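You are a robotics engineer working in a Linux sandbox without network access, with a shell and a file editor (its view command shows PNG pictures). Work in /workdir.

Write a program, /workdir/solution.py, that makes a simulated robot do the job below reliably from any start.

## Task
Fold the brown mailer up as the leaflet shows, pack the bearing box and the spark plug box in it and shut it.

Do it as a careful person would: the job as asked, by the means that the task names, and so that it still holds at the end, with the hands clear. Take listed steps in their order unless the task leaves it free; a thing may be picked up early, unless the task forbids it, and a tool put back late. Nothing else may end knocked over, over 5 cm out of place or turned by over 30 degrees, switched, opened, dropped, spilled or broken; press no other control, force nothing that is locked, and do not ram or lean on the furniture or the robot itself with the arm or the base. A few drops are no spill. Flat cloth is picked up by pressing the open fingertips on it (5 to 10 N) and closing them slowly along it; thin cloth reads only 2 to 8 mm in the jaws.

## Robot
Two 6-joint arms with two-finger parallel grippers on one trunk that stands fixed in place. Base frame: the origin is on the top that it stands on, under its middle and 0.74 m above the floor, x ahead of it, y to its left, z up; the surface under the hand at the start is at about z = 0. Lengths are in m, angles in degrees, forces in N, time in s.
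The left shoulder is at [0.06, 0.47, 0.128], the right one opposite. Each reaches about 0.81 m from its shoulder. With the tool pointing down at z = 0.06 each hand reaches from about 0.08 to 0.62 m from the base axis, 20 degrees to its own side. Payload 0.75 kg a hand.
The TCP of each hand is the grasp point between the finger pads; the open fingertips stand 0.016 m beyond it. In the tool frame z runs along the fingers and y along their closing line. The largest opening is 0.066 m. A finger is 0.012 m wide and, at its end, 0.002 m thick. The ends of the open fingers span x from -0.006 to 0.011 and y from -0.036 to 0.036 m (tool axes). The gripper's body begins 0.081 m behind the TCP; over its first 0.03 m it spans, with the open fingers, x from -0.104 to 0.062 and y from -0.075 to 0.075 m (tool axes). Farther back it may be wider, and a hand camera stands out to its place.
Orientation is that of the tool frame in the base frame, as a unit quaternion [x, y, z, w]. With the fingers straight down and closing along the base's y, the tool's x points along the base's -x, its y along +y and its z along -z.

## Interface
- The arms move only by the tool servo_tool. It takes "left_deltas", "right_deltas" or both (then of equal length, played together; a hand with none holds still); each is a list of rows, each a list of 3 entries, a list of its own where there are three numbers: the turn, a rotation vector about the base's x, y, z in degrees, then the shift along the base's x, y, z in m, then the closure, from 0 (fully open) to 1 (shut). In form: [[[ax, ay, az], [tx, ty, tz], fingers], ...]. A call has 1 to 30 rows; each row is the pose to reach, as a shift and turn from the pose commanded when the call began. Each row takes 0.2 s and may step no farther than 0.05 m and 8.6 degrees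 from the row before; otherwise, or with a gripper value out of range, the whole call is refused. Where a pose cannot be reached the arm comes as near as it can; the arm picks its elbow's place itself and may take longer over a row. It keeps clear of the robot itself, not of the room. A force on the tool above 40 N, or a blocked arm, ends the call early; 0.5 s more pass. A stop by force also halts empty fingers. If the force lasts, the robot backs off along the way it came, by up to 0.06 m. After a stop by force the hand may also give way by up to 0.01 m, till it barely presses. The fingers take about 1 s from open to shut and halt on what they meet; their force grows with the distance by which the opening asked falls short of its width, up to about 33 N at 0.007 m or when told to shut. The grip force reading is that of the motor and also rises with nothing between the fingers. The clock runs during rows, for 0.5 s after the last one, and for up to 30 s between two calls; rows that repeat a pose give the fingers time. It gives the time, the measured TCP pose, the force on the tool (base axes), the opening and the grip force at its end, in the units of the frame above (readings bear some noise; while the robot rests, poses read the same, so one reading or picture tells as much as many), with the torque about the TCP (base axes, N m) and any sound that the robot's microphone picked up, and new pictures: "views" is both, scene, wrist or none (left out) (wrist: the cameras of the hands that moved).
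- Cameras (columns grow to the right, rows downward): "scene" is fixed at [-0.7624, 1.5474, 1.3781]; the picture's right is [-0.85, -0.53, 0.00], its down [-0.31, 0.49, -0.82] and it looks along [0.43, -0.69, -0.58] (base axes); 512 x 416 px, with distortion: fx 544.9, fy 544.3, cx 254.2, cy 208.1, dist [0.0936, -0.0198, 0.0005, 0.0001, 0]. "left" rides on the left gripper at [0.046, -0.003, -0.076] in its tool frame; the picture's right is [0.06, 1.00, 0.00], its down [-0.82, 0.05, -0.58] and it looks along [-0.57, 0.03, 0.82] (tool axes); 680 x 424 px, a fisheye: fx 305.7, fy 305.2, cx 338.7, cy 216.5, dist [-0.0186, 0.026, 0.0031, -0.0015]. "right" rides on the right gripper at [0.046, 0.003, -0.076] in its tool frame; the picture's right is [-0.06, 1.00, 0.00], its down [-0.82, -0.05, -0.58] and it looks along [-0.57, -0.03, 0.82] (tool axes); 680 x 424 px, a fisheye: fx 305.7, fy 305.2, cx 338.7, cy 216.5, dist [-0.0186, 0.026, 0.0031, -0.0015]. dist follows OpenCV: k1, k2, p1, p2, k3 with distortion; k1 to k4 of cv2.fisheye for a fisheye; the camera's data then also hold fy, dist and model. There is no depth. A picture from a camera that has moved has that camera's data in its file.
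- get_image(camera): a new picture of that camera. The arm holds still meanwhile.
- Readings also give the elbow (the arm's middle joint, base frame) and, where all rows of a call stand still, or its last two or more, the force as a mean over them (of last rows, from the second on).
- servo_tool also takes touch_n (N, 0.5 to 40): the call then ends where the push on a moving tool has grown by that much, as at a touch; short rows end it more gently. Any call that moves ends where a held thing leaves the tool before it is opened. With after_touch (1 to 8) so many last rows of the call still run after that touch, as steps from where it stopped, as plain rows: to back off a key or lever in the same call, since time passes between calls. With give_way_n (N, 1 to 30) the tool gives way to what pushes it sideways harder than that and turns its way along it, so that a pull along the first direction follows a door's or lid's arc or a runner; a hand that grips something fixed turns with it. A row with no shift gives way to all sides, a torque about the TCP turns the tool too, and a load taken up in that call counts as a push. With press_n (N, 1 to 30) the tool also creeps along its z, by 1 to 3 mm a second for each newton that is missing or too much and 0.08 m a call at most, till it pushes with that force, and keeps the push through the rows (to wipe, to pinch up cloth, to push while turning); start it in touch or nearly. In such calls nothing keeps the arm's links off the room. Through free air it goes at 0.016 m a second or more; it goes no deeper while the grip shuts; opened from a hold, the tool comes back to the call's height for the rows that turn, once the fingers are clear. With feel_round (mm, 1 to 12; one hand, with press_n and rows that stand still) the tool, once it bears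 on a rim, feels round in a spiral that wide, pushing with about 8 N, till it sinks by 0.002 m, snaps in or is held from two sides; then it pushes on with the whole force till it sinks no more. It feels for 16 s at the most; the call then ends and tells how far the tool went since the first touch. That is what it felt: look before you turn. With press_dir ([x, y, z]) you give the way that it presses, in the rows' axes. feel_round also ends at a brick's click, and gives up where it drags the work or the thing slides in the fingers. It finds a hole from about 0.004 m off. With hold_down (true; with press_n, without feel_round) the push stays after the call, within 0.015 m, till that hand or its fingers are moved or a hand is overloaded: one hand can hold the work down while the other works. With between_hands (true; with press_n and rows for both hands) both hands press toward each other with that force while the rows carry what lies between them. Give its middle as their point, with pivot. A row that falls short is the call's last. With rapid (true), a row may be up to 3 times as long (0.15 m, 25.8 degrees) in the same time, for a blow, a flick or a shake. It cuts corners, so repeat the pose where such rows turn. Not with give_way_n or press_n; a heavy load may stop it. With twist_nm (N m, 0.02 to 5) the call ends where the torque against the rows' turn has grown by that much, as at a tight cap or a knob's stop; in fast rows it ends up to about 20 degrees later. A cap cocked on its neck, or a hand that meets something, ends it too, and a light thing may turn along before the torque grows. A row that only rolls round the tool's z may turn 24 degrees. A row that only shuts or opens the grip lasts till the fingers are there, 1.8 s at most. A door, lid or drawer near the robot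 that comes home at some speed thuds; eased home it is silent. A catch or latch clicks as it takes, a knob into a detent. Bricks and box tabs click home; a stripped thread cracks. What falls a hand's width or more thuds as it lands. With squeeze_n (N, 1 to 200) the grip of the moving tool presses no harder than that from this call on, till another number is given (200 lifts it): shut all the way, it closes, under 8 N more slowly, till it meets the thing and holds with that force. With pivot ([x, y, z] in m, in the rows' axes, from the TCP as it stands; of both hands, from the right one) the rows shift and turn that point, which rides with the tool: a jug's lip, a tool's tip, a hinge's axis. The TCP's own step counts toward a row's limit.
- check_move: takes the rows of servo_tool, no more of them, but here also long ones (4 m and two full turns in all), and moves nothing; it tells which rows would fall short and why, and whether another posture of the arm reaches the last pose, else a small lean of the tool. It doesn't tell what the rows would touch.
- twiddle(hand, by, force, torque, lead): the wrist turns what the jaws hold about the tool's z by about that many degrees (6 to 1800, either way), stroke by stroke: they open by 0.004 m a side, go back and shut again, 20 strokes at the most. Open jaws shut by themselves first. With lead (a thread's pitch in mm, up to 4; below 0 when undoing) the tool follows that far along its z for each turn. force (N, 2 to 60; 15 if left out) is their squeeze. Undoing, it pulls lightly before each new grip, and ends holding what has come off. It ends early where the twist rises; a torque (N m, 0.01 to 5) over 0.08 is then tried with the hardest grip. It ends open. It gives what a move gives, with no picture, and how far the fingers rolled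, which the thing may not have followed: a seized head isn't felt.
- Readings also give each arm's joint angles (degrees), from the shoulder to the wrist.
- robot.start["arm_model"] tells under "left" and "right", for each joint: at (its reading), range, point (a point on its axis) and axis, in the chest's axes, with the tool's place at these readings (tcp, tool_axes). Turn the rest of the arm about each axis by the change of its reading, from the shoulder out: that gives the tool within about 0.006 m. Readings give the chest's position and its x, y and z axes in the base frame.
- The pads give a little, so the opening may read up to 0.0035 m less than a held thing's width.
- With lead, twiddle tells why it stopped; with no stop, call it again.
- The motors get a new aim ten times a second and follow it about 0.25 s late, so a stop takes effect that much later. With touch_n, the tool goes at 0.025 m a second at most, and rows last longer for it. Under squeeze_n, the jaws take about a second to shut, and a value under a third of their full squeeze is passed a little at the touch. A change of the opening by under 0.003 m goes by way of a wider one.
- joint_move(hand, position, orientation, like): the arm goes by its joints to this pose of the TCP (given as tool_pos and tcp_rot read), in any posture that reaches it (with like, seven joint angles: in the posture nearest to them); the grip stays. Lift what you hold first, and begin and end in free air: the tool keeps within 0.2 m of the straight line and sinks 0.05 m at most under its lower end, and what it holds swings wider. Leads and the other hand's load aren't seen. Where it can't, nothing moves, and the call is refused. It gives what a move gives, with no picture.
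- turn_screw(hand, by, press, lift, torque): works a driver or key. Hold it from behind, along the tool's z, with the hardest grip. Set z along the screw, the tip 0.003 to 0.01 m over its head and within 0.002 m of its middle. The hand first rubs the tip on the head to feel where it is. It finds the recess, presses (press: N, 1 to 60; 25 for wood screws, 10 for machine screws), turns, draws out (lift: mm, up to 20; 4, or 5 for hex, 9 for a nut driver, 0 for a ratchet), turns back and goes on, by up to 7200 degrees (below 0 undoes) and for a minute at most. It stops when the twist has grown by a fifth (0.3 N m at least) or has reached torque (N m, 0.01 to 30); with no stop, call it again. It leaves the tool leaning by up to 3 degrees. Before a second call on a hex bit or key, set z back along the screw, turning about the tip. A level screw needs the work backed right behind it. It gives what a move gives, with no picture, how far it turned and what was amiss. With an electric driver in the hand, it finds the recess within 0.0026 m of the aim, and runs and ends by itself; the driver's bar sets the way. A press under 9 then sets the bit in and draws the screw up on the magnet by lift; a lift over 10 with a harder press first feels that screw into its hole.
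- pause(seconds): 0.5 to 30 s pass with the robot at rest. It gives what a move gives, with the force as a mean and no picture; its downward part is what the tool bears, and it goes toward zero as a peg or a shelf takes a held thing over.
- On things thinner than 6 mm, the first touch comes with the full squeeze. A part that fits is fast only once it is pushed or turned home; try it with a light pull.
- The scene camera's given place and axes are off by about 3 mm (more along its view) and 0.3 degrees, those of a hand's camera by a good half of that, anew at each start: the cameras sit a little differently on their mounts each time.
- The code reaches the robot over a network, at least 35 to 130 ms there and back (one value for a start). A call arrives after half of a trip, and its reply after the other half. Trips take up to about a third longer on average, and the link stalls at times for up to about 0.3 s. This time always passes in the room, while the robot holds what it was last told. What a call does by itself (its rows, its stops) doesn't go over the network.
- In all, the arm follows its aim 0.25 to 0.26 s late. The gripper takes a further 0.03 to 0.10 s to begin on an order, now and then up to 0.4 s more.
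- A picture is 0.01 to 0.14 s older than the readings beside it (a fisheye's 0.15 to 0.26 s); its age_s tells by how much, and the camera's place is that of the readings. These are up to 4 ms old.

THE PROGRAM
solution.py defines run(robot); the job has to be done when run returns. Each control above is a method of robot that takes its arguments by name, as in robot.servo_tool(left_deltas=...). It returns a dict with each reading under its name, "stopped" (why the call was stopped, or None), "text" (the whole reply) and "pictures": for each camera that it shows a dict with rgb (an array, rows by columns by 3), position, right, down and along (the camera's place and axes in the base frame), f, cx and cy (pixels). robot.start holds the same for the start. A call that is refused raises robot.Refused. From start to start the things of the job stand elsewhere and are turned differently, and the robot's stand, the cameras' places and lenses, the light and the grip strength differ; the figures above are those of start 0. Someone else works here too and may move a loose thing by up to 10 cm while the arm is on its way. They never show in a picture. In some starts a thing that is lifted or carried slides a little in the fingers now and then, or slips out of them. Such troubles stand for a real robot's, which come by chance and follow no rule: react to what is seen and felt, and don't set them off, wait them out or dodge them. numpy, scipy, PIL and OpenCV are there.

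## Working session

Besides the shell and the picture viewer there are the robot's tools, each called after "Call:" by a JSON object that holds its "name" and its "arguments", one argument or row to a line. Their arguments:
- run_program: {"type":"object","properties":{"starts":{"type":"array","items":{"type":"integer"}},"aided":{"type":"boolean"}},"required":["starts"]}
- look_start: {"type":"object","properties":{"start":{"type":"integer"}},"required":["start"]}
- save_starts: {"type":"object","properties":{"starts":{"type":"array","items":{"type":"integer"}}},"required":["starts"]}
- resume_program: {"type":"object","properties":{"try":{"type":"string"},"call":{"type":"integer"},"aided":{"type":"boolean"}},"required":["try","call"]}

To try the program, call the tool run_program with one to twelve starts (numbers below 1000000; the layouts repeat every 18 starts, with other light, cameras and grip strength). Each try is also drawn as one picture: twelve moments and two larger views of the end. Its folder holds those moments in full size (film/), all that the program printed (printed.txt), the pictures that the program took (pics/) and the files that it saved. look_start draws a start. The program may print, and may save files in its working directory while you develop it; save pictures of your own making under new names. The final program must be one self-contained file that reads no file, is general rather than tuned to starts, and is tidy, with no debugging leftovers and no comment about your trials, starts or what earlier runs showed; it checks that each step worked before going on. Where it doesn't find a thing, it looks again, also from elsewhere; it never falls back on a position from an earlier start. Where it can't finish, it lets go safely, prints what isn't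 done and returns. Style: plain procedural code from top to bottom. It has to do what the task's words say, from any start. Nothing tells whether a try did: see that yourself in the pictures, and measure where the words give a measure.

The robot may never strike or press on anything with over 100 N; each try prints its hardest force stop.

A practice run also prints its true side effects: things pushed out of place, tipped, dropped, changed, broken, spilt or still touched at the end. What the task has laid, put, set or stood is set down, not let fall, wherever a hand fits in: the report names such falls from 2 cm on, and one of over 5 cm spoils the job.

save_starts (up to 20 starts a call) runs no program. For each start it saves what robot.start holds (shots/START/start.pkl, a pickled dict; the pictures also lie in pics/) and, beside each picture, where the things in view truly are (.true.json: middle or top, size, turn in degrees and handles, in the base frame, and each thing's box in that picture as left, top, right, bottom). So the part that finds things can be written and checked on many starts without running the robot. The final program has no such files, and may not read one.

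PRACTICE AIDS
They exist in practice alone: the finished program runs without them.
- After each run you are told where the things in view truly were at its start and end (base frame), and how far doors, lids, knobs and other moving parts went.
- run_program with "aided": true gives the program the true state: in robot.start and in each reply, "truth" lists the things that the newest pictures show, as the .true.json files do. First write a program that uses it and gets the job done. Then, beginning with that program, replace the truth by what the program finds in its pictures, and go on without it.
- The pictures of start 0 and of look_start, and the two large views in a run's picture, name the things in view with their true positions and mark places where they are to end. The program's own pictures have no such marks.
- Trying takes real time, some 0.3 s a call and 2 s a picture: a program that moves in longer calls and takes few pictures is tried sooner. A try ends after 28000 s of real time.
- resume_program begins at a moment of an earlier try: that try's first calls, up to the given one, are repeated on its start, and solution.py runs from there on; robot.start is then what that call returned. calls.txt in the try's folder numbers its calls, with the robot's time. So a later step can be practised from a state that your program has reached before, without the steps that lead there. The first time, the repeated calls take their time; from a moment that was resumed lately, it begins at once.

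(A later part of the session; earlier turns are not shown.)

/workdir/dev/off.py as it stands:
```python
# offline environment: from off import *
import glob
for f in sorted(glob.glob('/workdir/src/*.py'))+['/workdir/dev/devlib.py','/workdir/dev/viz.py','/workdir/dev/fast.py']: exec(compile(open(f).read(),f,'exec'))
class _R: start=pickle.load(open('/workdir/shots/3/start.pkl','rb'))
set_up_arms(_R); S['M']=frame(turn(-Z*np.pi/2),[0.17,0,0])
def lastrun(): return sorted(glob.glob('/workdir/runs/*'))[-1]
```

```bash
cd /workdir; cat src/00*.py src/20_mailer.py src/40_hands.py src/50_job.py
```

```text
# ---------------------------------------------------------------- the mailer's shape
# Mailer frame (mm): origin under the middle of the base, u (x) to its right, v (y) toward the lid.

CARD = 3.0
SIDE = {"left": -1, "right": 1}


def mirrored(half):
    return half + [(-u, v) for u, v in half[::-1] if u]


def list_panels():
    """name: (parent, a point on the crease, the way out from the crease, outline when flat)."""
    panels = {
        "base": (None, (0, 0), (1, 0), mirrored([(93.3, -56.5), (93.3, 56.5)])),
        "front wall": ("base", (0, -56.5), (0, -1),
                       mirrored([(0, -109.5), (7, -112.5), (10, -119.5), (90, -119.5), (90, -56.5)])),
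        "back wall": ("base", (0, 56.5), (0, 1), mirrored([(90, 56.5), (90, 119.6)])),
        "lid": ("back wall", (0, 119.6), (0, 1), mirrored([(82.1, 119.6), (82.1, 229.2)])),
        "tuck flap": ("lid", (0, 229.2), (0, 1),
                      mirrored([(77.5, 229.2), (77.5, 266), (75, 276), (68, 283), (58, 285.8)]))}
    ear = [(90, 59.5), (142.5, 60), (142.5, 101), (115.5, 116), (90, 117.5)]
    wing = [(82.1, 121), (86, 121), (95, 124), (108, 133), (122, 149), (136.5, 171), (136.5, 203), (82.1, 222)]
    inner = [(163.2, 54), (224.5, 51), (224.5, 41), (227, 39), (227, 21), (224.5, 19)]
    for side, s in SIDE.items():
        for name, parent, crease, outline in (
                ("front ear", "front wall", 90, [(u, -v) for u, v in ear]),
                ("back ear", "back wall", 90, ear),
                ("lid wing", "lid", 82.1, wing),
                ("outer wall", "base", 93.3, [(93.3, -58), (156.3, -58), (156.3, 58), (93.3, 58)]),
                ("wall top", side + " outer wall", 156.3, [(156.3, -55), (163.2, -54), (163.2, 54), (156.3, 55)]),
                ("inner wall", side + " wall top", 163.2, [(u, -v) for u, v in inner] + inner[::-1])):
            panels[side + " " + name] = (parent, (s * crease, 0), (s, 0), [(s * u, v) for u, v in outline][::s])
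    return panels


PANELS = list_panels()


def panel_frames(angles):
    """For each panel, the move (mm) from its place in the flat blank to its place at these angles (degrees)."""
    frames = {}
    for name, (parent, point, out, _) in PANELS.items():
        axis = np.array([out[1], -out[0], 0.0])
        bend = hinge(axis, np.array([*point, CARD / 2]), np.radians(angles.get(name, 0)))
        frames[name] = frames[parent] @ bend if parent else np.eye(4)
    return frames


# ---------------------------------------------------------------- moves about the mailer (mm, mailer frame)

def other(hand):
    return HANDS[hand == "left"]


def attitude(hand, outward, backward=0, camera=None):
    """A tool pointing down, its body leaning to the hand's own side and toward the lid (degrees).
    The camera is on the underside unless a direction is given."""
    s = SIDE[hand]
    along = unit([-s * np.tan(np.radians(outward)), -np.tan(np.radians(backward)), -1])
    return tool_pose(np.zeros(3), along, s * X if camera is None else np.asarray(camera, float))[:3, :3]


def pointing(right, back, camera):
    """A tool pointing down whose body leans to the mailer's right and back, its camera at a bearing from u (degrees)."""
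    bearing = np.radians(camera)
    along = [-np.tan(np.radians(right)), -np.tan(np.radians(back)), -1]
    return tool_pose(np.zeros(3), along, np.array([np.cos(bearing), np.sin(bearing), 0]))[:3, :3]


def facing(out, lean, camera):
    """A tool pointing down whose body leans toward out and whose fingers close in the plane of the lean."""
    across = np.cross(Z, out)
    return tool_pose(np.zeros(3), -out * np.tan(np.radians(lean)) - Z, across * np.sign(across @ camera))[:3, :3]


def tip_at(point, R, toward=-Z, opening=0.0, base=None):
    """The pose whose fingertips reach just to this point in the direction toward."""
    half = np.array([5.75, opening * 500 + 2, 0])
    middle = np.asarray(point, float) - toward * (np.abs(toward @ R) @ half)
    return (S["M"] if base is None else base) @ frame(R, (middle - R @ [2.75, 0, 1000 * TIP]) / 1000)


def backed(pose, by):
    return pose @ frame(p=-Z * by / 1000)


def raised(pose, by):
    return frame(p=Z * by / 1000) @ pose


def fingertips(hand):
    return 1000 * apply(inverse(S["M"]) @ where(hand), [0.00275, 0, TIP])


def arc(crease, out, up, radius, angle):
    """A point on the outer face of a flap that stands at this angle, and the way to push it on."""
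    c, s = np.cos(np.radians(angle)), np.sin(np.radians(angle))
    push = up * c - out * s
    return np.asarray(crease, float) + radius * (out * c + up * s) - push * CARD / 2, push


def pushing(pose, force):
    """A stop at which the fingertips exert this force (N, mailer axes)."""
    return pose, S["M"][:3, :3] @ force


def finger_at(point, R, side, opening):
    """The pose that has the end of the finger on this side at the point."""
    end = [2.75, np.sign(side @ R[:, 1]) * (opening * 500 + 1), 1000 * TIP]
    return S["M"] @ frame(R, (np.asarray(point, float) - R @ end) / 1000)


def sweep(crease, out, up, radius, first, last, R, force=0):
    stops = []
    for angle in np.linspace(first, last, int(abs(last - first) / 5) + 2):
        point, push = arc(crease, out, up, radius, angle)
        stops.append(pushing(tip_at(point, R, push), push * force))
    return stops


def hold_down(hand, u, v, R, force=20, opening=0.0):
    pose = tip_at((u, v, CARD), R, opening=opening)
    travel(hand, backed(pose, 100), opening=opening)
    move(hand, backed(pose, 8), step=0.015)
    move(hand, pose, pushing(pose, -Z * force), step=0.003)


def let_go(hand, by=90):
    pose = S[hand]["goal"]
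    move(hand, pose, raised(pose, 8), step=0.004)
    move(hand, backed(raised(pose, 8), by), step=0.02)


def step_away(hand, way, by=40):
    move(hand, frame(p=S["M"][:3, :3] @ unit(way) * by / 1000) @ S[hand]["goal"], step=0.008)


def lift_edge(hand, flap, edge, out, R, angle, push=15, lift=4, follow=0.5):
    """Push a finger's pad against a flat flap's cut edge, bend the flap up by friction and ease it back."""
    def at(a, beyond, force):
        T = panel_frames({flap: a})[flap]
        turned = panel_frames({flap: follow * a})[flap][:3, :3] @ R
        return pushing(finger_at(apply(T, [*edge, 0] + out * (beyond + 1)), turned, out, 0.03), T[:3, :3] @ force)

    beside = at(0, 8, -Z * 2)
    travel(hand, raised(beside[0], 70), opening=0.03)
    move(hand, raised(beside[0], 7), step=0.012)
    move(hand, beside, at(0, 0, -Z * 2 - out * 2), at(0, 0, -Z * 2 - out * push), step=0.002)
    S.get('watch',int)()
    stops = [at(a, 0, Z * lift * min(1, a / 16) - out * push) for a in np.linspace(0, angle, 9)]
    move(hand, *stops, step=0.003, rest=8)
    S.get('watch',int)()
    move(hand, at(0.7 * angle, 0, Z * lift / 2 - out * push), at(0.45 * angle, 0, -out * push / 2),
         at(0.45 * angle, 12, np.zeros(3)), step=0.004)


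def hook_stop(flap, edge, out, R, angles, depth, force, opening=0.03):
    """The stop at which a finger reaches so deep under a flap's edge: on its pad, or with its end on the face."""
    T = panel_frames(angles)[flap]
    way, push = T[:3, :3] @ -out, T[:3, 2]
    if R[:, 2] @ push < 0:
        way = R[:, 2]
    return pushing(finger_at(apply(T, [*edge, 0]) + way * depth, R, out, opening), push * force)


def push_stops(flap, spot, R, states, force):
    """Stops for a fingertip that pushes on this spot of a flap's outer face through these states."""
    stops = []
    for angles in states:
        T = panel_frames(angles)[flap]
        stops.append(pushing(tip_at(apply(T, [*spot, 0]), R, T[:3, 2]), T[:3, 2] * force))
    return stops


# ---------------------------------------------------------------- moving the flat blank

MIDDLE = np.array([0, 0.04, 0])
SIDE_SPOTS = [((-190, 0), (190, 0))]
DRAG_SPOTS = SIDE_SPOTS + [((s * u, v), (-s * 118, -85)) for s in (-1, 1) for u, v in ((118, 85), (108, 180), (40, 258))]
DRAG_SPOTS += [((s * 40, 258), (s * 45, -92)) for s in (-1, 1)]


def facing_away(x):
    """The mailer on the robot's middle line at x, with its lid away from the robot."""
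    return frame(turn(-Z * np.pi / 2), (x, 0, 0))


def off_by(goal):
    return (np.linalg.norm(apply(goal, MIDDLE) - apply(S["M"], MIDDLE)),
            turn_vector(goal[:3, :3] @ S["M"][:3, :3].T)[2])


def may_press(hand, point):
    return -SIDE[hand] * point[1] > 0.08 and -0.02 < point[0] < 0.33 and np.hypot(*point[:2]) > 0.14


def slide_blank(goal, pairs):
    """One stroke toward goal, with a fingertip of each hand pressed on an outer panel."""
    distance, angle = off_by(goal)
    steps = [(t, 0) for t in np.linspace(0, 1, int(distance / 0.008) + 2)]
    steps += [(1, t) for t in np.linspace(0, 1, int(abs(angle) / 0.04) + 2)]
    begin, end = apply(S["M"], MIDDLE), apply(goal, MIDDLE)
    way = []
    for shift, swing in steps:
        R = turn(Z * angle * swing * 1.1) @ S["M"][:3, :3]
        way.append(frame(R, begin + (end - begin) * shift * 1.1 - R @ MIDDLE))
    best = (0, None)
    for pair in pairs:
        spots = sorted((np.array([*spot, 0]) / 1000 for spot in pair), key=lambda spot: -apply(way[0], spot)[1])
        tracks = {hand: [apply(T, spot) for T in way] for hand, spot in zip(HANDS, spots)}
        fine = [all(may_press(hand, tracks[hand][k]) for hand in HANDS) for k in range(len(way))]
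        best = max(best, ((fine + [False]).index(False), tracks), key=lambda option: option[0])
    count, tracks = best
    if count < 2:
        raise Failed("the blank lies where the hands cannot move it")

    def go(rows, height, step, force=0):
        paths = {}
        for hand in HANDS:
            R = attitude(hand, 20, 0, (SIDE[hand], -1, 0))
            poses = [tip_at(Z * height, R, base=frame(goal[:3, :3], tracks[hand][k])) for k in rows]
            paths[hand] = fill(hand, [(pose, -Z * force) for pose in poses], step, 0.0)
        play(paths)

    go([0], 60, 0.025)
    go([0], 11, 0.012)
    go([0], CARD, 0.003, 6)
    go(range(count), CARD, 0.02, 6)
    go([count - 1], 15, 0.004)
    go([count - 1], 60, 0.02)cat: 'src/00*.py': No such file or directory
```

```bash
cd /workdir; cat dev/devlib.py dev/exp.py dev/main.py dev/dry.py
```

```text
# ---------------------------------------------------------------- DEV
import pickle, os, sys, time
np.set_printoptions(suppress=True, linewidth=200, precision=1)
def log(*a):
    with open('log.txt','a') as f: print(*a,file=f)
def truth(reply=None):
    return {t['name'].replace('brown mailer ',''):t for t in (reply or S['reply']).get('truth',[])}
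def short(n): return ''.join(w[0] for w in n.split()) if ' ' in n else n
def true_base(T=None):
    T=T or truth(); m=T['brown mailer']; return frame(turn(Z*np.radians(m['yaw'])),np.array(m['centre'])*[1,1,0])
def report(tag=''):
    T=truth(); m=T.get('brown mailer',{})
    log(f"{tag} n={S['robot']._calls} t={S['reply']['time']}",m.get('centre'),m.get('yaw'),m.get('tilt'),' '.join(f"{short(n)}={t['now']:.0f}" for n,t in sorted(T.items()) if 'now' in t and abs(t['now'])>1.5),'|',*[f"{h[0]}:{miss(h)*1000}" for h in HANDS],S['reply'].get('sound',''))
class Counter:
    def __init__(s,r,n): s._r=r; s._calls=n; s.start=r.start; s.Refused=r.Refused
    def __getattr__(s,k):
        f=getattr(s._r,k)
        def g(**kw):
            out=f(**kw); s._calls+=1
            ALL.append((s._calls,k,kw,{'aims':{h:S[h]['aim'].copy() for h in HANDS},**{a:b for a,b in out.items() if a not in('pictures','truth')}}))
            if k=='servo_tool': TRACE.append((s._calls,out))
            if 'truth' in out: S['truth']=out['truth']
            SOUND.extend(f'{k}:{v}' for k,v in out.items() if 'sound' in k or 'heard' in k)
            return out
        return g
def checkpoint(name):
    d={k:v for k,v in S.items() if k not in('robot','reply')}; d['calls']=S['robot']._calls
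    pickle.dump(d,open(f'ck_{name}.pkl','wb')); log('checkpoint',name,'call',d['calls'],os.getcwd())
def restore(robot,run,name,fresh=False):
    d=pickle.load(open(f'/workdir/runs/{run}/ck_{name}.pkl','rb')); S.update(d); S['robot']=Counter(robot,d['calls']); S['reply']=robot.start
    for h in HANDS: S[h].setdefault('asked',OPEN_WIDTH*(1-S[h].get('closure',0))); S[h].setdefault('touching',False); S[h].setdefault('readings',1); S[h].setdefault('force',np.zeros(3)); S[h].setdefault('sprung',np.zeros(6))
    if fresh:
        for h in HANDS: S[h]['readings']=0
    note_reading(S['robot'].pause(seconds=0.5))
    for h in HANDS:
        if 'wanted' not in S[h]: start_afresh(h)
def mm(*p): return np.array(p,float)/1000
def lean(deg,toward):
    a=np.radians(deg); return unit(toward)*np.sin(a)-Z*np.cos(a)
def P(p,along,cam,grasp=(0,0,TIP)): return S['M']@tool_pose(mm(*p),along,np.array(cam,float),grasp)
def snap(*c):
    for n in c or ('scene',): S['robot'].get_image(camera=n)
def park(hand):
    s=1 if hand=='left' else -1
    up=S[hand]['goal'].copy(); up[2,3]=max(up[2,3],0.14)
    move(hand,up); travel(hand,tool_pose(np.array([0.22,s*0.27,0.15]),[0,-s*0.2,-1],np.array([-1.,s,0])))
def wait(t): note_reading(S['robot'].pause(seconds=t))
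def low_tip(along,cam,opening):
    T=tool_pose(np.zeros(3),along,np.array(cam,float)); s=-np.sign(T[2,1])
    return (0.0025,s*(opening/2+0.0005),TIP)
def true_angles():
    A=S.setdefault('tang',{})
    for t in S.get('truth',[]):
        if 'now' in t: A[t['name'].replace('brown mailer ','')]=t['now']
    return A
def keep(tag):
    "record state for later drawing"
    K=S.setdefault('_keep',[]) if False else KEEP
    K.append(dict(tag=tag,M=S['M'].copy(),ang=dict(true_angles()),arms={h:dict(S[h]) for h in HANDS})); pickle.dump(K,open('keep.pkl','wb'))
KEEP=[]
def look_truth(tag='',cams=('scene','left','right')):
    T={}
    for c in cams: T.update(truth(S['robot'].get_image(camera=c))); true_angles()
    if 'brown mailer' in T:
        m=T['brown mailer']; S['M']=true_base(T)
    m=T.get('brown mailer',{})
    log(f"{tag} n={S['robot']._calls} t={S['reply']['time']}",m.get('centre'),m.get('yaw'),m.get('tilt'),' '.join(f"{short(n)}={t['now']:.0f}" for n,t in sorted(T.items()) if 'now' in t and abs(t['now'])>1.5),'|',*[f"{h[0]}:{miss(h)*1000}" for h in HANDS],*SOUND); SOUND.clear(); keep(tag)
SOUND=[]
TRACE=[]
def trace(n=20,hands=HANDS):
    for c,r in TRACE[-n:]:
        o=[]
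        for h in hands:
            T=forward(S[h],np.radians(r[h+'_joint angles'])[JOINTS]+S[h]['offset'])[0]; o+=[1000*apply(inverse(S['M'])@T,[0.00275,0,TIP]),np.round(r[h+'_contact_force']).astype(int)]
        log('  ',c,*o)
ALL=[]
def watcher(hand,name):
    def w():
        T=truth(S['robot'].get_image(camera=hand)); true_angles(); r=S['reply']
        log('    ',fingertips(hand),r[hand+'_contact_force'],[T.get(n,{}).get('now') for n in name.split(',')],T.get('brown mailer',{}).get('centre'),T.get('brown mailer',{}).get('yaw'))
    return w
def place(x,y,pairs=None):
    goal=facing_away(x); goal[1,3]=y
    for k in range(4):
        d,a=off_by(goal)
        if d<0.008 and abs(a)<0.04: break
        slide_blank(goal,pairs or SIDE_SPOTS); look_truth('slid')
def rowwise(hand,*stops,step=0.002,name=None):
    "one row a call, logging"
    aims,end=plan_rows(hand,fill(hand,stops,step)); arm=S[hand]
    for a in aims:
        b=forward(arm,arm['aim'])[0]; T=forward(arm,a)[0]; arm['aim']=a; arm['touching']=True
        r=S['robot'].servo_tool(**{hand+'_deltas':[[np.degrees(turn_vector(T[:3,:3]@b[:3,:3].T)).tolist(),(T[:3,3]-b[:3,3]).tolist(),closure_for(arm['asked'])]]},views='none'); note_reading(r)
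        log('   ',fingertips(hand),*[S['M'][:3,:3].T@r[h+'_contact_force'] for h in (hand,other(hand))],np.degrees(a-arm['q']).round(2),r['stopped'] or '')
        if r['stopped']: raise Failed(r['stopped'])
    arm.update(end)

def mpoint(hand,out,back,camera):
    return pointing(out,back,camera) if hand=='right' else pointing(-out,back,180-camera)
def pitched(hand,lean,front):
    "fingers closing in the u-z plane, camera toward the lid, leaning out and to the front"
    return facing(SIDE[hand]*X,lean,Y)@turn(Y*np.radians(front))
def side_angles(hand,o,t,i): return {f'{hand} outer wall':o,f'{hand} wall top':t,f'{hand} inner wall':i}
def side_stop(hand,o,al,R,opening,f,d=42,v=-8,t=10):
    s=SIDE[hand]; T=panel_frames(side_angles(hand,o,t,al-t))[f'{hand} inner wall']
    return (*pushing(finger_at(apply(T,[s*(163.2+d),v,-1]),R,-s*X,opening),T[:3,2]*f),opening)
def pinch_stop(hand,lean,opening,z=28,v=-8,front=15,u=96,f=(0,0,0)):
    s=SIDE[hand]; return (*pushing(finger_at([s*u,v,z],pitched(hand,lean,front),s*X,opening),np.array(f)*[s,1,1]),opening)
DRY=False
def expect(*ignore,**kw):
    S['ignore']=ignore
    if DRY: S['tang'].update({k.replace('_',' '):v for k,v in kw.items()})
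def ready(hand): return tool_pose(np.array([0.22,-SIDE[hand]*0.27,0.15]),[0,SIDE[hand]*0.2,-1],np.array([-1.,-SIDE[hand],0]))
def park(hand): travel(hand,ready(hand))
def run(robot):
    restore(robot,'053_start7','c',True)
    h='right'; s=1; o='left'
    W0=watcher(h,f'{h} outer wall,{h} wall top,{h} inner wall,front wall,back wall')
    def W(t=''): W0(); log('        ',t,SOUND,S['reply'][h+'_opening']*1000,S['reply'][h+'_finger_force'],fingertips(o),[l for l in S['reply']['text'].splitlines() if not l.startswith(('left','right','chest','time'))])
    def C(z,lean,op,f=3,u=96): 
        st=pinch_stop(h,lean,max(op,0.008),z=z,v=-15,front=8,u=u,f=(0,0,-f)); return (*st[:2],op)
    move(h,C(70,0,0.024,0,102),C(14,0,0.024,0,102),step=0.008); settle(h); W()
    for n in (3,5,8,12):
        move(h,C(14,0,0.011,0,96)[0],opening=0,rest=8,squeeze_n=n); W(n)
        move(h,S[h]['goal'],opening=0.02,rest=4); W('open')
    move(h,C(100,0,0.02,0,100),step=0.01,squeeze_n=200)
    R=mpoint(h,15,-14,150)
    def at(z,f=0,u=85): return pushing(tip_at((u*s,-25,z),R),-Z*f)
    move(h,at(110)[0],opening=0); move(h,at(76),step=0.008); settle(h)
    RL=mpoint(o,42,-12,90)
    def lt(u,z,f=0): return pushing(tip_at((u,5,z),RL,X),X*f)
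    travel(o,lt(0,110)[0],opening=0); move(o,lt(50,25),lt(72,16),step=0.008); settle(o)
    move(h,at(69,3),at(67,16),step=0.002,rest=4); W('press')
    for u,f in ((82,2),(84,5),(85,9),(86,13)):
        move(o,lt(u,16,f),step=0.002,rest=4); W(f)
    move(o,lt(72,16),lt(50,25),lt(0,110),step=0.008); W('off')
    move(h,at(70),at(80),step=0.003); W()
    move(h,at(130),step=0.015); look_truth('free'); checkpoint('c')

_run=run
def run(robot):
    import traceback
    try: _run(robot)
    except Exception:
        log(''.join(l for l in traceback.format_exc().splitlines(True) if not l.strip().startswith(('~','^')))[-900:])
        try: look_truth('crash')
        except Exception: pass
    pickle.dump((ALL,{h:S[h] for h in HANDS}),open('all.pkl','wb'))
# dry run of dev/exp.py (or argv[1]): clearance along every path
from off import *
import off, inspect
G=off.__dict__
LIM=float(os.environ.get('LIM',10))
def rooms(T,o,B,TB=np.eye(4),slope=True,near=14):
    Gr=gripper(o); rel=inverse(TB)@T; out={}
    def weigh(d,p):
        r=np.hypot(TIP*1000-p[:,2],np.maximum(0,np.abs(p[:,1])-o*500)) if slope else np.full(len(p),99.)
        return np.where(r[:,None]<near,99,d*np.maximum(1,60/np.maximum(r,1))[:,None])
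    a=weigh(B.sd(apply(rel,Gr.pts)),Gr.pts); p=apply(inverse(rel),B.pts); b=weigh(Gr.sd(p),p)
    for j,n in enumerate(B.names):
        i=a[:,j].argmin(); bb=b[B.own==j]; k=bb.min(0).argmin()
        out[n]=min((a[i,j],Gr.names[Gr.own[i]]),(bb[:,k].min(),Gr.names[k]))
    if slope:
        z=weigh(apply(T,Gr.pts)[:,2:3],Gr.pts)[:,0]; out['bench']=(z.min(),Gr.names[Gr.own[z.argmin()]])
    return out
def dplay(paths,**kw):
    for hand,path in paths.items():
        arm=S[hand]; q=arm['wanted']+arm['offset']; W={}; q5=99; lim=(99,0); op=arm['asked']
        caller=[f for f in inspect.stack()[1:] if f.function not in('move','travel')][0]
        for k,(pose,f,op) in enumerate(path):
            q,bad=solve_joints(arm,pose,q,calm=0.015)
            if bad>0.004: print('UNREACH',hand,caller.function,caller.lineno,k,len(path),np.degrees(q).round()); raise SystemExit
            q5=min(q5,abs(np.degrees(q[4]))); l=np.degrees(np.minimum(q-arm['limits'][0],arm['limits'][1]-q)); lim=min(lim,(l.min(),l.argmin()+1))
            if k%2 and k<len(path)-1: continue
            T=to_mm(pose); oh=other(hand)
            R=rooms(T,op,world(S['tang'])); d=min((v,n) for n,v in rooms(T,op,gripper(S[oh]['asked']),to_mm(S[oh]['goal']),False).items()); R['*'+d[1]]=d[0]
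            pts=apply(inverse(S['M']),forward(arm,q)[1])*1000; fa=world(S['tang']).sd(np.linspace(pts[2],pts[4],12)).min(0)-30; R['~'+world(S['tang']).names[fa.argmin()]]=(fa.min(),'forearm')
            for n,(d,p) in R.items():
                if d<W.get(n,(LIM,))[0] and not any(i in n for i in S.get('ignore',())): W[n]=(d,p,round(100*(k+1)/len(path)))
        arm.update(goal=pose,force=f,wanted=q-arm['offset'],q=q-arm['offset'],asked=op,opening=op)
        msg=' '.join(f'{p}/{short(n)}:{d:.0f}@{k}' for n,(d,p,k) in sorted(W.items(),key=lambda x:x[1])[:3])+(f' q5={q5:.0f}' if q5<17 else '')+(f' lim{lim[1]}={lim[0]:.0f}' if lim[0]<10 else '')
        if msg or os.environ.get('ALL'): print(hand[0],caller.function,caller.lineno,msg,np.degrees(q).round().astype(int))
def drestore(robot,run,name,fresh=False):
    S.update(pickle.load(open(f'/workdir/runs/{run}/ck_{name}.pkl','rb'))); S['truth']=[]
    for h in HANDS: S[h].setdefault('asked',OPEN_WIDTH*(1-S[h].get('closure',0)))
nop=lambda *a,**k:None
G.update(play=dplay,restore=drestore,look_truth=nop,wait=nop,checkpoint=nop,log=nop,watcher=lambda *a:nop,snap=nop,settle=nop,DRY=True)
exec(compile(open(sys.argv[1] if len(sys.argv)>1 else '/workdir/dev/exp.py').read(),'exp','exec'),G)
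G['run'](None)
```

```bash
cd /workdir; cat dev/off.py dev/fast.py dev/viz.py dev/cam.py dev/flat.py dev/mont.py dev/c.py; ls runs | tail -20; cat runs/053_start7/log.txt | cut -c1-250 | tail -30
```

```text
# offline environment: from off import *
import glob
for f in sorted(glob.glob('/workdir/src/*.py'))+['/workdir/dev/devlib.py','/workdir/dev/viz.py','/workdir/dev/fast.py']: exec(compile(open(f).read(),f,'exec'))
class _R: start=pickle.load(open('/workdir/shots/3/start.pkl','rb'))
set_up_arms(_R); S['M']=frame(turn(-Z*np.pi/2),[0.17,0,0])
def lastrun(): return sorted(glob.glob('/workdir/runs/*'))[-1]
# DEV fast clearance
class Body:
    def __init__(s,parts):
        s.names=list(parts); H=[_hull(v) for v in parts.values()]
        s.eq=[np.unique(h.equations.round(5),axis=0) for h,_,_ in H]; P_=[np.unique((p/3).round()*3,axis=0) if False else p[::2] for _,p,_ in H]
        s.pts=np.concatenate(P_+[v for v in parts.values()]); s.own=np.concatenate([[k]*len(p) for k,p in enumerate(P_)]+[[k]*len(v) for k,v in enumerate(parts.values())])
        s.E=np.concatenate(s.eq).astype(np.float32); s.cut=np.cumsum([0]+[len(e) for e in s.eq])[:-1]
    def sd(s,p): return np.maximum.reduceat(p.astype(np.float32)@s.E[:,:3].T+s.E[:,3],s.cut,axis=1)
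_G={}
def gripper(o):
    o=round(o*1000)
    if o not in _G: _G[o]=Body(grip_parts(o))
    return _G[o]
_W={}
def world(ang):
    k=(tuple(sorted(ang.items())),S['M'].round(4).tobytes())
    if k not in _W: _W[k]=Body({**mailer_solids(ang),**mast_solids()})
    return _W[k]
def room(T,o,B,TB=np.eye(4),near=14,slope=True):
    "least clearance of the gripper at T (mm, mailer frame) from body B; near the fingertips it is scaled up"
    G=gripper(o); rel=inverse(TB)@T
    def weigh(d,p):
        r=np.hypot(TIP*1000-p[:,2],np.maximum(0,np.abs(p[:,1])-o*500)) if slope else np.full(len(p),99.)
        return np.where(r[:,None]<near,99,d*np.maximum(1,60/np.maximum(r,1))[:,None])
    a=weigh(B.sd(apply(rel,G.pts)),G.pts); p=apply(inverse(rel),B.pts); b=weigh(G.sd(p),p)
    i,j=np.unravel_index(a.argmin(),a.shape); k,l=np.unravel_index(b.argmin(),b.shape)
    out=min((a[i,j],G.names[G.own[i]]+'/'+B.names[j]),(b[k,l],G.names[l]+'/'+B.names[B.own[k]]))
    if slope:
        z=weigh(apply(T,G.pts)[:,2:3],G.pts)[:,0]; out=min(out,(z.min(),G.names[G.own[z.argmin()]]+'/bench'))
    return out
natural=posture
def judge(hand,states,q5min=20):
    "states: (pose, opening, angles, other pose or None, other opening)"
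    worst=(99,''); q=None; Q=[]
    for pose,o,ang,op,oo in states:
        T=to_mm(pose); worst=min(worst,room(T,o,world(ang)))
        if op is not None:
            d,n=room(T,o,gripper(oo),to_mm(op),slope=False); worst=min(worst,(d*0.7,n+'*'))
    if worst[0]<S.get('floor',-99): return worst,None
    for pose,*_ in states:
        q,bad=natural(hand,pose) if q is None else solve_joints(S[hand],pose,q); Q.append(np.degrees(q).round())
        lim=np.degrees(np.minimum(q-S[hand]['limits'][0],S[hand]['limits'][1]-q)).min()
        worst=min(worst,(-bad*1e4 if bad>1e-3 else 99,'reach'),(lim*1.5,'limit'),((abs(np.degrees(q[4]))-q5min)*1.5+10,'straight'))
    return worst,Q
def search(hand,make,lo,hi,n=250,show=3,seed=0,**kw):
    rng=np.random.default_rng(seed); lo,hi=np.array(lo,float),np.array(hi,float); res=[]; S['floor']=-99
    for k in range(n):
        if k<n//2: x=rng.uniform(lo,hi)
        else: x=np.clip(res[rng.integers(min(4,len(res)))][1]+rng.normal(size=len(lo))*(hi-lo)*0.08*(1.1-k/n)*2,lo,hi)
        x=x.round(); w,Q=judge(hand,make(*x),**kw); res.append((w,x,Q)); res.sort(key=lambda r:-r[0][0])
        if len(res)>6: S['floor']=res[5][0][0]
    S['floor']=-99
    for w,x,Q in res[:show]: print(f'{w[0]:.1f} {w[1]}',x,Q and Q[0],Q and Q[-1])
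    return res[0][1]
# DEV: clearance + drawing (mm, mailer frame)
from scipy.spatial import ConvexHull
def _box(x,y,z): return np.array([(a,b,c) for a in x for b in y for c in z],float)
def grip_parts(o):
    P_={}
    for s in (1,-1):
        f=np.concatenate([_box(x,[s*(o/2+y[0]),s*(o/2+y[1])],[z]) for z,x,y in ((16,(-3,8.5),(0,2)),(-20,(-17,15),(3.5,19)),(-45,(-26,22),(6,25)))])
        P_['finger%+d'%s]=f; P_['root%+d'%s]=_box((-26,27),(s*(o/2+6),s*(o/2+25)),(-36,-81))
    P_.update(rail=_box((-28,25),(-75,75),(-102,-81)),motor=_box((-40,15),(-30,30),(-135,-95)),bracket=_box((-112,-40),(-22,22),(-135,-97)),cam=_box((25,62),(-13,13),(-93,-73)),wrist=_box((-38,38),(-38,38),(-225,-135)))
    return P_
def to_mm(T):
    T=inverse(S['M'])@T; T[:3,3]*=1000; return T
def _rod(a,b,r):
    z=unit(b-a); x=unit(np.cross(z,[0.3,0.2,1])); y=np.cross(z,x)
    return np.array([p+r*(np.cos(t)*x+np.sin(t)*y) for p in (a,b) for t in np.arange(8)*np.pi/4])
def arm_solids(hand,pose=None,opening=None):
    arm=S[hand]; q=arm['q']+arm['offset']; bad=0
    if pose is not None: q,bad=solve_joints(arm,pose,q)
    T,pts,_=forward(arm,q); o=(arm['opening'] if opening is None else opening)*1000
    G={k:apply(to_mm(T),v) for k,v in grip_parts(o).items()}; pts=apply(inverse(S['M']),pts)*1000
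    G['forearm']=_rod(pts[2],pts[4],28)
    return G,q,bad
def mailer_solids(ang):
    F=panel_frames(ang); return {n:apply(F[n],[(u,v,z) for z in (0,3) for u,v in PANELS[n][3]]) for n in PANELS}
def mast_solids():
    f=lambda p:apply(inverse(S['M']),p)*1000
    return {'leaflet':f(np.array([(0.465+0.58*z+d,y,z) for y in (-0.3,0.2) for z in (0,0.27) for d in (0,0.1)])),'mastfoot':_rod(f([0,0,0.004]),f([0,0,0.09]),48),'mast':_rod(f([0,0,0.09]),f([-0.08,0,0.5]),30)}
def _hull(P_):
    h=ConvexHull(P_); E=set()
    for i,(s,nb) in enumerate(zip(h.simplices,h.neighbors)):
        for k in range(3):
            if h.equations[i,:3]@h.equations[nb[k],:3]<0.9999: E.add(tuple(sorted(np.delete(s,k))))
    pts=np.concatenate([np.linspace(P_[a],P_[b],int(np.linalg.norm(P_[a]-P_[b])/4)+2) for a,b in E])
    return h,pts,E
def gaps(A,B,lim=15):
    HA={k:_hull(v) for k,v in A.items()}; HB={k:_hull(v) for k,v in B.items()}; out={}
    sd=lambda h,p:(p@h.equations[:,:3].T+h.equations[:,3]).max(1).min()
    for b,(hb,pb,_) in HB.items():
        d,a=min((min(sd(ha,pb),sd(hb,pa)),a) for a,(ha,pa,_) in HA.items())
        if d<lim: out[b]=f'{a}:{d:.0f}'
    return out
def clear(hand,pose,opening,ang,other=None,lim=12):
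    G,q,bad=arm_solids(hand,pose,opening); B={**mailer_solids(ang),**mast_solids()}
    if other: B.update({'o_'+k:v for k,v in arm_solids(*other)[0].items()})
    low=min((v[:,2].min(),k) for k,v in G.items() if 'finger' not in k)
    return f"q={np.degrees(q).round()} {'UNREACH %.0f'%(bad*1000) if bad>1e-3 else ''} low={low[1]}:{low[0]:.0f} {gaps(G,B,lim)}"
def draw(groups,views=((0,0),(90,0),(-35,35)),size=420,span=420,centre=(0,20,90),label=''):
    ims=[]
    for az,el in views:
        a,e=np.radians([az,el]); r=np.array([np.cos(a),np.sin(a),0]); f=np.array([-np.sin(a)*np.cos(e),np.cos(a)*np.cos(e),-np.sin(e)]); up=np.cross(r,f)
        im=np.full((size,size,3),245,np.uint8); zb=np.full((size,size),1e9); k=size/span; yy,xx=np.mgrid[:size,:size]
        pr=lambda p:np.c_[(p-centre)@r*k+size/2,size/2-(p-centre)@up*k,(p-centre)@f]
        for G,col in groups:
            for P_ in G.values():
                h=ConvexHull(P_); Q=pr(P_)
                for s,eq in zip(h.simplices,h.equations):
                    if eq[:3]@f>-1e-3: continue
                    m=np.zeros((size,size),np.uint8); cv2.fillConvexPoly(m,(Q[s,:2]*16).astype(np.int32),1,8,4); m=m>0
                    c=np.linalg.lstsq(np.c_[Q[s,:2],np.ones(3)],Q[s,2],rcond=None)[0]; z=np.clip(c[0]*xx[m]+c[1]*yy[m]+c[2],Q[s,2].min(),Q[s,2].max())
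                    w=z<zb[m]; Y_,X_=yy[m][w],xx[m][w]; zb[Y_,X_]=z[w]; im[Y_,X_]=np.array(col)*(0.6+0.4*abs(eq[:3]@unit([0.3,-0.5,0.8])))
        edge=(np.abs(cv2.Laplacian(np.minimum(zb,900),cv2.CV_64F))>5); im[edge]=im[edge]//2
        if el==0: y=int(size/2+centre[2]*k); im[y,:]=(0,120,0)
        ims.append(im)
    im=np.hstack(ims); cv2.putText(im,label,(4,14),0,0.5,(0,0,200)); return im
def picture(ang,L=(None,None),R=(None,None),**kw):
    return draw([(mailer_solids(ang),(110,170,225)),(arm_solids('left',*L)[0],(220,150,150)),(arm_solids('right',*R)[0],(150,150,220)),(mast_solids(),(170,170,170))],**kw)
def seed(hand,pose):
    "follow from the parked pose so that the posture is the natural one"
    arm=S[hand]; s=1 if hand=='left' else -1
    a=tool_pose(np.array([0.22,s*0.24,0.15]),[0,-s*0.2,-1],np.array([-1.,s,0])); q=arm.setdefault('q_start',arm['q'])
    q,_=solve_joints(arm,a,q)
    for t in np.linspace(0,1,12): q,_=solve_joints(arm,blend(a,pose,t),q)
    arm['q']=q
def chk(hand,pose,op,ang,other=None,lim=12,tag=''):
    pose=pose[0] if isinstance(pose,tuple) else pose
    seed(hand,pose)
    if other: seed(other[0],other[1])
    print(tag,clear(hand,pose,op,ang,other,lim))
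import numpy as np, cv2, json, pickle
from scipy.spatial.transform import Rotation as Rot
def loadpic(path):
    p=json.load(open(path[:-4]+'.json')); 
    for k in ['position','right','down','along','dist']: p[k]=np.array(p[k],float)
    p['rgb']=cv2.imread(path)[:,:,::-1].copy(); return p
def camT(p):
    T=np.eye(4); R=np.stack([p['right'],p['down'],p['along']],1); U,_,V=np.linalg.svd(R); T[:3,:3]=U@V; T[:3,3]=p['position']; return T
def projc(p,X):
    d=p['dist']
    if p['model']=='fisheye':
        r=np.hypot(X[...,0],X[...,1])+1e-12; t=np.arctan2(r,X[...,2]); t2=t*t
        s=t*(1+t2*(d[0]+t2*(d[1]+t2*(d[2]+t2*d[3]))))/r
        x,y=X[...,0]*s,X[...,1]*s
    else:
        a,b=X[...,0]/X[...,2],X[...,1]/X[...,2]; r2=a*a+b*b; k=1+r2*(d[0]+r2*(d[1]+r2*d[4]))
        x=a*k+2*d[2]*a*b+d[3]*(r2+2*a*a); y=b*k+d[2]*(r2+2*b*b)+2*d[3]*a*b
    return np.stack([p['f']*x+p['cx'],p['fy']*y+p['cy']],-1)
def proj(p,X,T=None):
    T=camT(p) if T is None else T
    return projc(p,(X-T[:3,3])@T[:3,:3])
def truth(s):
    T={}
    for c in ['scene','left','right']:
        for t in json.load(open(f'/workdir/shots/{s}/pics/000_{c}.true.json'))['things']: T[t['name']]=t
    return T
REF={'back wall':(0,88.2),'front wall':(0,-87.7),'left back ear':(-115,86.6),'right back ear':(115,86.6),'left front ear':(-115,-86.6),'right front ear':(115,-86.6),'left inner wall':(-194.15,0),'right inner wall':(194.15,0),'left outer wall':(-125,0),'right outer wall':(125,0),'left wall top':(-159.9,0),'right wall top':(159.9,0),'lid':(0,174.7),'left lid wing':(-105.4,174.8),'right lid wing':(105.4,174.8),'tuck flap':(0,257.5)}
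def flatpose(T):
    A=[(0,0)];B=[T['brown mailer']['centre'][:2]]
    for n,v in REF.items():
        if 'brown mailer '+n in T: A.append(v);B.append(T['brown mailer '+n]['centre'][:2])
    A=np.array(A)/1000;B=np.array(B);a=A-A.mean(0);b=B-B.mean(0)
    th=np.arctan2((a[:,0]*b[:,1]-a[:,1]*b[:,0]).sum(),(a*b).sum())
    M=np.eye(4);M[:3,:3]=Rot.from_euler('z',th).as_matrix();M[:2,3]=B.mean(0)-M[:2,:2]@A.mean(0);return M
def rectify(p,M,T=None,z=0.003,res=0.0005,ur=(-.24,.24),vr=(-.135,.3)):
    u=np.arange(ur[0],ur[1],res);v=np.arange(vr[1],vr[0],-res);U,V=np.meshgrid(u,v)
    X=np.stack([U,V,U*0+z],-1)@M[:3,:3].T+M[:3,3]
    q=proj(p,X,T).astype(np.float32)
    return cv2.remap(p['rgb'],q[...,0],q[...,1],cv2.INTER_CUBIC)
def unproj(p,q):
    q=np.atleast_2d(np.array(q,float)); K=np.array([[p['f'],0,p['cx']],[0,p['fy'],p['cy']],[0,0,1]])
    x=(q[:,0]-p['cx'])/p['f'];y=(q[:,1]-p['cy'])/p['fy'];rd=np.hypot(x,y);t=rd.copy();d=p['dist']
    for _ in range(20): t2=t*t; t=rd/(1+t2*(d[0]+t2*(d[1]+t2*(d[2]+t2*d[3]))))
    return np.c_[x/rd*np.sin(t),y/rd*np.sin(t),np.cos(t)]
from cam import *
from scipy.ndimage import map_coordinates
HALF=[(0,-109.5),(7,-112.5),(10,-119.5),(90,-119.5),(90,-117.5),(115.5,-116),(142.5,-101),(142.5,-60),(142.5,-58),(156.3,-58),(156.3,-55),(163.2,-55),(225,-51),(225,-41),(227.5,-39),(227.5,-21),(225,-19),(225,19),(227.5,21),(227.5,39),(225,41),(225,51),(163.2,55),(156.3,55),(156.3,58),(142.5,58),(142.5,101),(115.5,116),(90,117.5),(86,121),(95,124),(108,133),(122,149),(136.5,172),(136.5,203),(83,222),(83,229.2),(78,229.2),(78,266),(75,277),(69,283.5),(58,286.5),(0,286.5)]
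def outline(H=HALF,step=4):
    P=np.array(H+[(-u,v) for u,v in H[::-1]][1:-1],float); pts=[];nr=[]
    for a,b in zip(P,np.roll(P,-1,0)):
        L=np.linalg.norm(b-a)
        if L<8: continue
        n=int((L-4)/step)+1; d=(b-a)/L
        for t in np.linspace(2.5,L-2.5,n): pts.append(a+d*t); nr.append([d[1],-d[0]])
    return np.array(pts)/1000,np.array(nr)
def feats(p):
    f=cv2.GaussianBlur(p['rgb'].astype(np.float32),(0,0),0.8)
    return (f[...,0]-f[...,1])/(f[...,0]+f[...,1]+8), f.mean(2)
def fitflat(p,C,O=None,verbose=False):
    # C: camera pose in mailer frame
    ch,I=feats(p); pts,nr=O or outline()
    for rng in (40,25,12,6,4,3):
        s=np.arange(-rng-3,rng+3.01,0.5)
        facing=((C[:2,3]-pts)*nr).sum(1)>0
        X=np.c_[pts,np.where(facing,0.0,0.003)]
        q=proj(p,X,C); tq=proj(p,X+np.c_[-nr[:,1],nr[:,0],nr[:,0]*0]*1e-3,C)-q; nq=proj(p,X+np.c_[nr,nr[:,0]*0]*1e-3,C)-q
        n=np.c_[tq[:,1],-tq[:,0]]; n/=np.linalg.norm(n,axis=1)[:,None]; n*=np.sign((n*nq).sum(1))[:,None]
        S=q[:,None]+n[:,None]*s[None,:,None]
        c=map_coordinates(ch,[S[...,1],S[...,0]],order=1,cval=0); i=map_coordinates(I,[S[...,1],S[...,0]],order=1,cval=0)
        g=c[:,:-12]-c[:,12:]; ok=(np.minimum(i[:,:-12],i[:,12:])>50)&(c[:,:-12]>0.02)&(c[:,12:]<-0.04)
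        g1=(c[:,4:-8]-c[:,8:-4])*ok; k=g1.argmax(1); good=g1.max(1)>0.04
        w_=np.clip(g1-0.5*g1.max(1)[:,None],0,None)*(abs(np.arange(g1.shape[1])[None]-k[:,None])<5)
        d=(w_*s[6:-6]).sum(1)/(w_.sum(1)+1e-9)
        tgt=(q*n).sum(1)+d
        for it in range(5):
            def res(C): return ((proj(p,X,C)*n).sum(1)-tgt)[good]
            r=res(C); Jm=[]
            for j in range(6):
                e=np.zeros(6);e[j]=1e-5; Jm.append((res(C@se3(e))-r)/1e-5)
            Jm=np.array(Jm).T; w=1/(1+(r/max(0.6,rng/6))**2)
            C=C@se3(-np.linalg.solve(Jm.T@(Jm*w[:,None])+np.diag([1e2]*3+[1e3]*3),Jm.T@(w*r)))
    r=res(C)
    return C,good.sum(),np.median(abs(r))
def se3(e):
    T=np.eye(4);T[:3,:3]=Rot.from_rotvec(e[:3]).as_matrix();T[:3,3]=e[3:];return T
def toolT(r,h):
    T=np.eye(4);T[:3,:3]=Rot.from_quat(r[h+'_tcp_rot']).as_matrix();T[:3,3]=r[h+'_tool_pos'];return T
import sys, cv2, numpy as np
def mont(files, out, cols=3, scale=1.0, labels=None):
    ims=[cv2.imread(f) if isinstance(f,str) else f for f in files]
    h=max(i.shape[0] for i in ims); w=max(i.shape[1] for i in ims)
    rows=(len(ims)+cols-1)//cols
    M=np.zeros((rows*h,cols*w,3),np.uint8)
    for k,i in enumerate(ims):
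        i=i.copy()
        lab = labels[k] if labels else (files[k].split('/')[-1] if isinstance(files[k],str) else str(k))
        cv2.putText(i,lab,(4,14),cv2.FONT_HERSHEY_SIMPLEX,0.5,(0,255,255),1)
        M[k//cols*h:k//cols*h+i.shape[0],k%cols*w:k%cols*w+i.shape[1]]=i
    if scale!=1: M=cv2.resize(M,None,fx=scale,fy=scale,interpolation=cv2.INTER_AREA if scale<1 else cv2.INTER_CUBIC)
    cv2.imwrite(out,M)
if __name__=='__main__':
    mont(sys.argv[4:],sys.argv[1],int(sys.argv[2]),float(sys.argv[3]))
# calls of the last run: c.py hand [n]
from off import *
A,arms=pickle.load(open(lastrun()+'/all.pkl','rb')); S.update(arms)
K=pickle.load(open(lastrun()+'/keep.pkl','rb')); S['M']=K[-1]['M']
h=sys.argv[1]; n=int(sys.argv[2]) if len(sys.argv)>2 else 10
for c,k,kw,o in [a for a in A if a[1] in('servo_tool','pause')][-n:]:
    q=np.radians(o[h+'_joint angles'])[JOINTS]; T=forward(S[h],q+S[h]['offset'])[0]
    print(c,[(x[0],len(v)) for x,v in kw.items() if 'deltas' in x],o['time'],'F',S['M'][:3,:3].T@o[h+'_contact_force'],'tip',1000*apply(inverse(S['M'])@T,[0.00275,0,TIP]),'q',np.degrees(q).round(),'op',o[h+'_opening'],(o['stopped'] or '')[:30])
036_start7
037_start7
038_start7
039_start7
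040_start7
041_start7
042_start7
043_start7
044_start7
045_start7
046_start7
047_start7
048_start7
049_start7
050_start7
051_start7
052_start7
053_start7
054_start7
055_start7
s n=452 t=798.6 [0.252, 0.003, 0.002] -94.0 0 bw=84 fw=84 lbe=82 lfe=100 llw=7 lid=12 riw=107 row=90 rwt=70 | l:[ 0.1 -0.9  1. ] r:[ -0.2 -10.9 -19. ]
     [ 88.3 -14.8  14.5] [-0.9, -1.9, -2.4] [89.7, 69.8, 107.1] [0.252, 0.003, 0.002] -94.0
         0.03 [] 30.3 0.1
     [ 88.1 -14.7  14.7] [1.2, 1.0, 0.5] [90.3, 68.9, 111.1] [0.252, 0.005, 0.002] -94.0
         0.0 [] 8.5 31.6
     [ 87.7 -14.6  14.7] [1.6, 3.5, 0.8] [89.8, 69.6, 108.5] [0.252, 0.005, 0.002] -94.0
         0.03 [] 30.3 0.0
free n=462 t=807.8 [0.252, 0.005, 0.002] -94.0 0 bw=84 fw=84 lbe=82 lfe=100 llw=7 lid=12 rbe=90 riw=108 row=90 rwt=70 | l:[ 0.  -0.9  1. ] r:[ 1.3  0.8 -3. ]
later n=466 t=828.6 [0.252, 0.005, 0.002] -94.0 0 bw=84 fw=84 lfe=100 llw=7 lid=12 rbe=90 riw=108 row=90 rwt=70 | l:[ 0.2 -1.1  1.4] r:[ 0.7  0.7 -1.6]
checkpoint c call 466 /workdir/runs/053_start7
```

```bash
cd /workdir; ls runs/053_start7 runs/053_start7/pics | head -60; ls start0 start0/pics; cat start0/pics/000_scene.json; ls shots/7 shots/7/pics; python3 -c "
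import json
d=json.load(open('shots/7/pics/000_scene.true.json'))
for t in (d if isinstance(d,list) else d.get('things',d)): print(t)
"
```

```text
runs/053_start7:
all.pkl
calls.txt
ck_c.pkl
film
film.png
keep.pkl
log.txt
pics
printed.txt
solution.py

runs/053_start7/pics:
534_right.json
534_right.png
536_right.json
536_right.png
538_right.json
538_right.png
540_right.json
540_right.png
542_right.json
542_right.png
544_scene.json
544_scene.png
545_left.json
545_left.png
546_right.json
546_right.png
548_scene.json
548_scene.png
549_left.json
549_left.png
550_right.json
550_right.png
start0:
pics

start0/pics:
000_left.json
000_left.png
000_right.json
000_right.png
000_scene.json
000_scene.png
{"position": [-0.7624, 1.5474, 1.3781], "right": [-0.8468, -0.5319, 0.0], "down": [-0.3066, 0.4882, -0.8171], "along": [0.4346, -0.692, -0.5765], "f": 544.9, "cx": 254.2, "cy": 208.1, "fy": 544.3, "dist": [0.0936, -0.0198, 0.0005, 0.0001, 0], "model": "radial", "age_s": 0.036}shots/7:
pics
start.pkl

shots/7/pics:
000_left.json
000_left.png
000_left.true.json
000_right.json
000_right.png
000_right.true.json
000_scene.json
000_scene.png
000_scene.true.json
{'name': 'brown mailer', 'centre': [0.175, 0.055, 0.002], 'size': [0.186, 0.113, 0.003], 'yaw': 107.0, 'tilt': 0, 'foot_top_z': [0.0, 0.003], 'box': [261, 199, 347, 247]}
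{'name': 'bearing box', 'centre': [0.296, 0.347, 0.009], 'size': [0.052, 0.052, 0.018], 'yaw': -43.0, 'tilt': 0, 'foot_top_z': [0.0, 0.018], 'box': [355, 322, 384, 349]}
{'name': 'brown mailer inside', 'top': [0.171, 0.053, 0.003], 'size': [0.142, 0.086], 'yaw': 107.0}
{'name': 'spark plug box', 'centre': [0.167, -0.367, 0.011], 'size': [0.088, 0.024, 0.021], 'yaw': 121.0, 'tilt': 0, 'foot_top_z': [0.0, 0.021], 'box': [178, 131, 210, 145]}
{'name': 'brown mailer left front ear', 'centre': [0.291, -0.03, 0.002], 'handles': [[0.293, -0.05, 0.002]], 'moves': 'turns', 'axis': [-0.96, -0.29, 0.0], 'pivot': [0.286, -0.005, 0.002], 'now': -0.0, 'shut_open': [90.0, 0.0], 'box': [236, 225, 262, 249]}
{'name': 'brown mailer left wall top', 'centre': [0.222, -0.098, 0.002], 'moves': 'turns', 'axis': [-0.96, -0.29, 0.0], 'pivot': [0.22, -0.095, 0.002], 'now': 0.0, 'shut_open': [90.0, 0.0], 'box': [238, 190, 258, 221]}
{'name': 'brown mailer left inner wall', 'centre': [0.232, -0.131, 0.002], 'handles': [[0.238, -0.153, 0.002]], 'moves': 'turns', 'axis': [-0.96, -0.29, 0.0], 'pivot': [0.222, -0.101, 0.002], 'now': 0.0, 'shut_open': [90.0, 0.0], 'box': [218, 187, 256, 220]}
{'name': 'brown mailer left outer wall', 'centre': [0.211, -0.065, 0.002], 'moves': 'turns', 'axis': [-0.96, -0.29, 0.0], 'pivot': [0.202, -0.035, 0.002], 'now': -0.0, 'shut_open': [90.0, 0.0], 'box': [239, 189, 280, 231]}
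{'name': 'brown mailer right front ear', 'centre': [0.224, 0.19, 0.002], 'handles': [[0.214, 0.207, 0.002]], 'moves': 'turns', 'axis': [0.96, 0.29, 0.0], 'pivot': [0.233, 0.166, 0.002], 'now': -0.0, 'shut_open': [90.0, 0.0]}
{'name': 'brown mailer front wall', 'centre': [0.259, 0.08, 0.002], 'moves': 'turns', 'axis': [0.29, -0.96, 0.0], 'pivot': [0.229, 0.071, 0.002], 'now': 0.0, 'shut_open': [90.0, 0.0], 'box': [251, 231, 313, 277]}
{'name': 'brown mailer left back ear', 'centre': [0.126, -0.081, 0.002], 'handles': [[0.135, -0.098, 0.002]], 'moves': 'turns', 'axis': [-0.96, -0.29, 0.0], 'pivot': [0.116, -0.057, 0.002], 'now': 0.0, 'shut_open': [90.0, 0.0], 'box': [265, 180, 291, 199]}
{'name': 'brown mailer right wall top', 'centre': [0.128, 0.207, 0.002], 'moves': 'turns', 'axis': [0.96, 0.29, 0.0], 'pivot': [0.129, 0.204, 0.002], 'now': 0.0, 'shut_open': [90.0, 0.0], 'box': [355, 256, 363, 270]}
{'name': 'brown mailer right outer wall', 'centre': [0.138, 0.174, 0.002], 'moves': 'turns', 'axis': [0.96, 0.29, 0.0], 'pivot': [0.147, 0.144, 0.002], 'now': -0.0, 'shut_open': [90.0, 0.0], 'box': [352, 257, 360, 269]}
{'name': 'brown mailer right inner wall', 'centre': [0.118, 0.24, 0.002], 'handles': [[0.111, 0.262, 0.002]], 'moves': 'turns', 'axis': [0.96, 0.29, 0.0], 'pivot': [0.127, 0.21, 0.002], 'now': 0.0, 'shut_open': [90.0, 0.0], 'box': [358, 245, 397, 279]}
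{'name': 'brown mailer back wall', 'centre': [0.09, 0.029, 0.002], 'moves': 'turns', 'axis': [-0.29, 0.96, 0.0], 'pivot': [0.121, 0.038, 0.002], 'now': -0.0, 'shut_open': [90.0, 0.0], 'box': [282, 182, 354, 224]}
{'name': 'brown mailer left lid wing', 'centre': [0.038, -0.097, 0.002], 'handles': [[0.034, -0.122, 0.002]], 'moves': 'turns', 'axis': [-0.96, -0.29, 0.0], 'pivot': [0.033, -0.074, 0.002], 'now': 0.0, 'shut_open': [90.0, 0.0], 'box': [284, 155, 309, 183]}
```

```bash
cd /workdir; python3 dev/mont.py view/a.png 2 1 runs/053_start7/pics/548_scene.png runs/053_start7/pics/549_left.png runs/053_start7/pics/550_right.png runs/053_start7/pics/542_right.png; cat runs/055_start7/log.txt | cut -c1-220 | tail -30; tail -5 runs/053_start7/calls.txt
```

```text
     [83.7 -9.3 77. ] [0.0, 0.4, 0.2] [89.8, 69.6, 108.5, 84.3, 84.4] [0.252, 0.005, 0.002] -94.0
          [] []
     [ 86.6 -10.5  67.1] [-0.9, -2.6, 0.7] [89.8, 69.8, 108.3, 84.3, 84.4] [0.252, 0.004, 0.002] -94.0
         3 [] []
     [ 86.5 -10.8  66.7] [-1.9, -5.5, 7.3] [89.8, 70.0, 108.0, 84.3, 84.4] [0.252, 0.004, 0.002] -94.0
         10 [] []
     [ 86.5 -11.   66.1] [-1.9, -3.5, 18.6] [89.8, 70.2, 107.8, 84.3, 84.4] [0.252, 0.004, 0.002] -94.0
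         16 [] []
     [ 86.6 -10.7  66.1] [1.0, 3.7, 28.8] [89.7, 70.5, 107.4, 84.3, 84.4] [0.252, 0.004, 0.002] -94.0
         22 [] []
     [ 83.5 -10.5  76.8] [4.0, 14.0, 0.9] [89.7, 69.9, 107.8, 84.3, 84.4] [0.252, 0.004, 0.002] -94.0
          [] []
free n=487 t=857.9 [0.252, 0.004, 0.002] -94.0 0 bw=84 fw=84 lfe=100 llw=7 lid=12 rbe=90 rfe=90 riw=108 row=90 rwt=70 | l:[ 0.2 -1.1  1.5] r:[-0.6  0.9 -5.4]
later n=491 t=878.7 [0.252, 0.004, 0.002] -94.0 0 bw=84 fw=84 llw=7 lid=12 rbe=90 rfe=90 riw=108 row=90 rwt=70 | l:[ 0.2 -1.1  1.5] r:[ 0.2  1.1 -2.9]
checkpoint c call 491 /workdir/runs/055_start7
476 808.0 s get_image
477 828.6 s pause
478 828.7 s get_image
479 828.8 s get_image
480 828.8 s get_image
```

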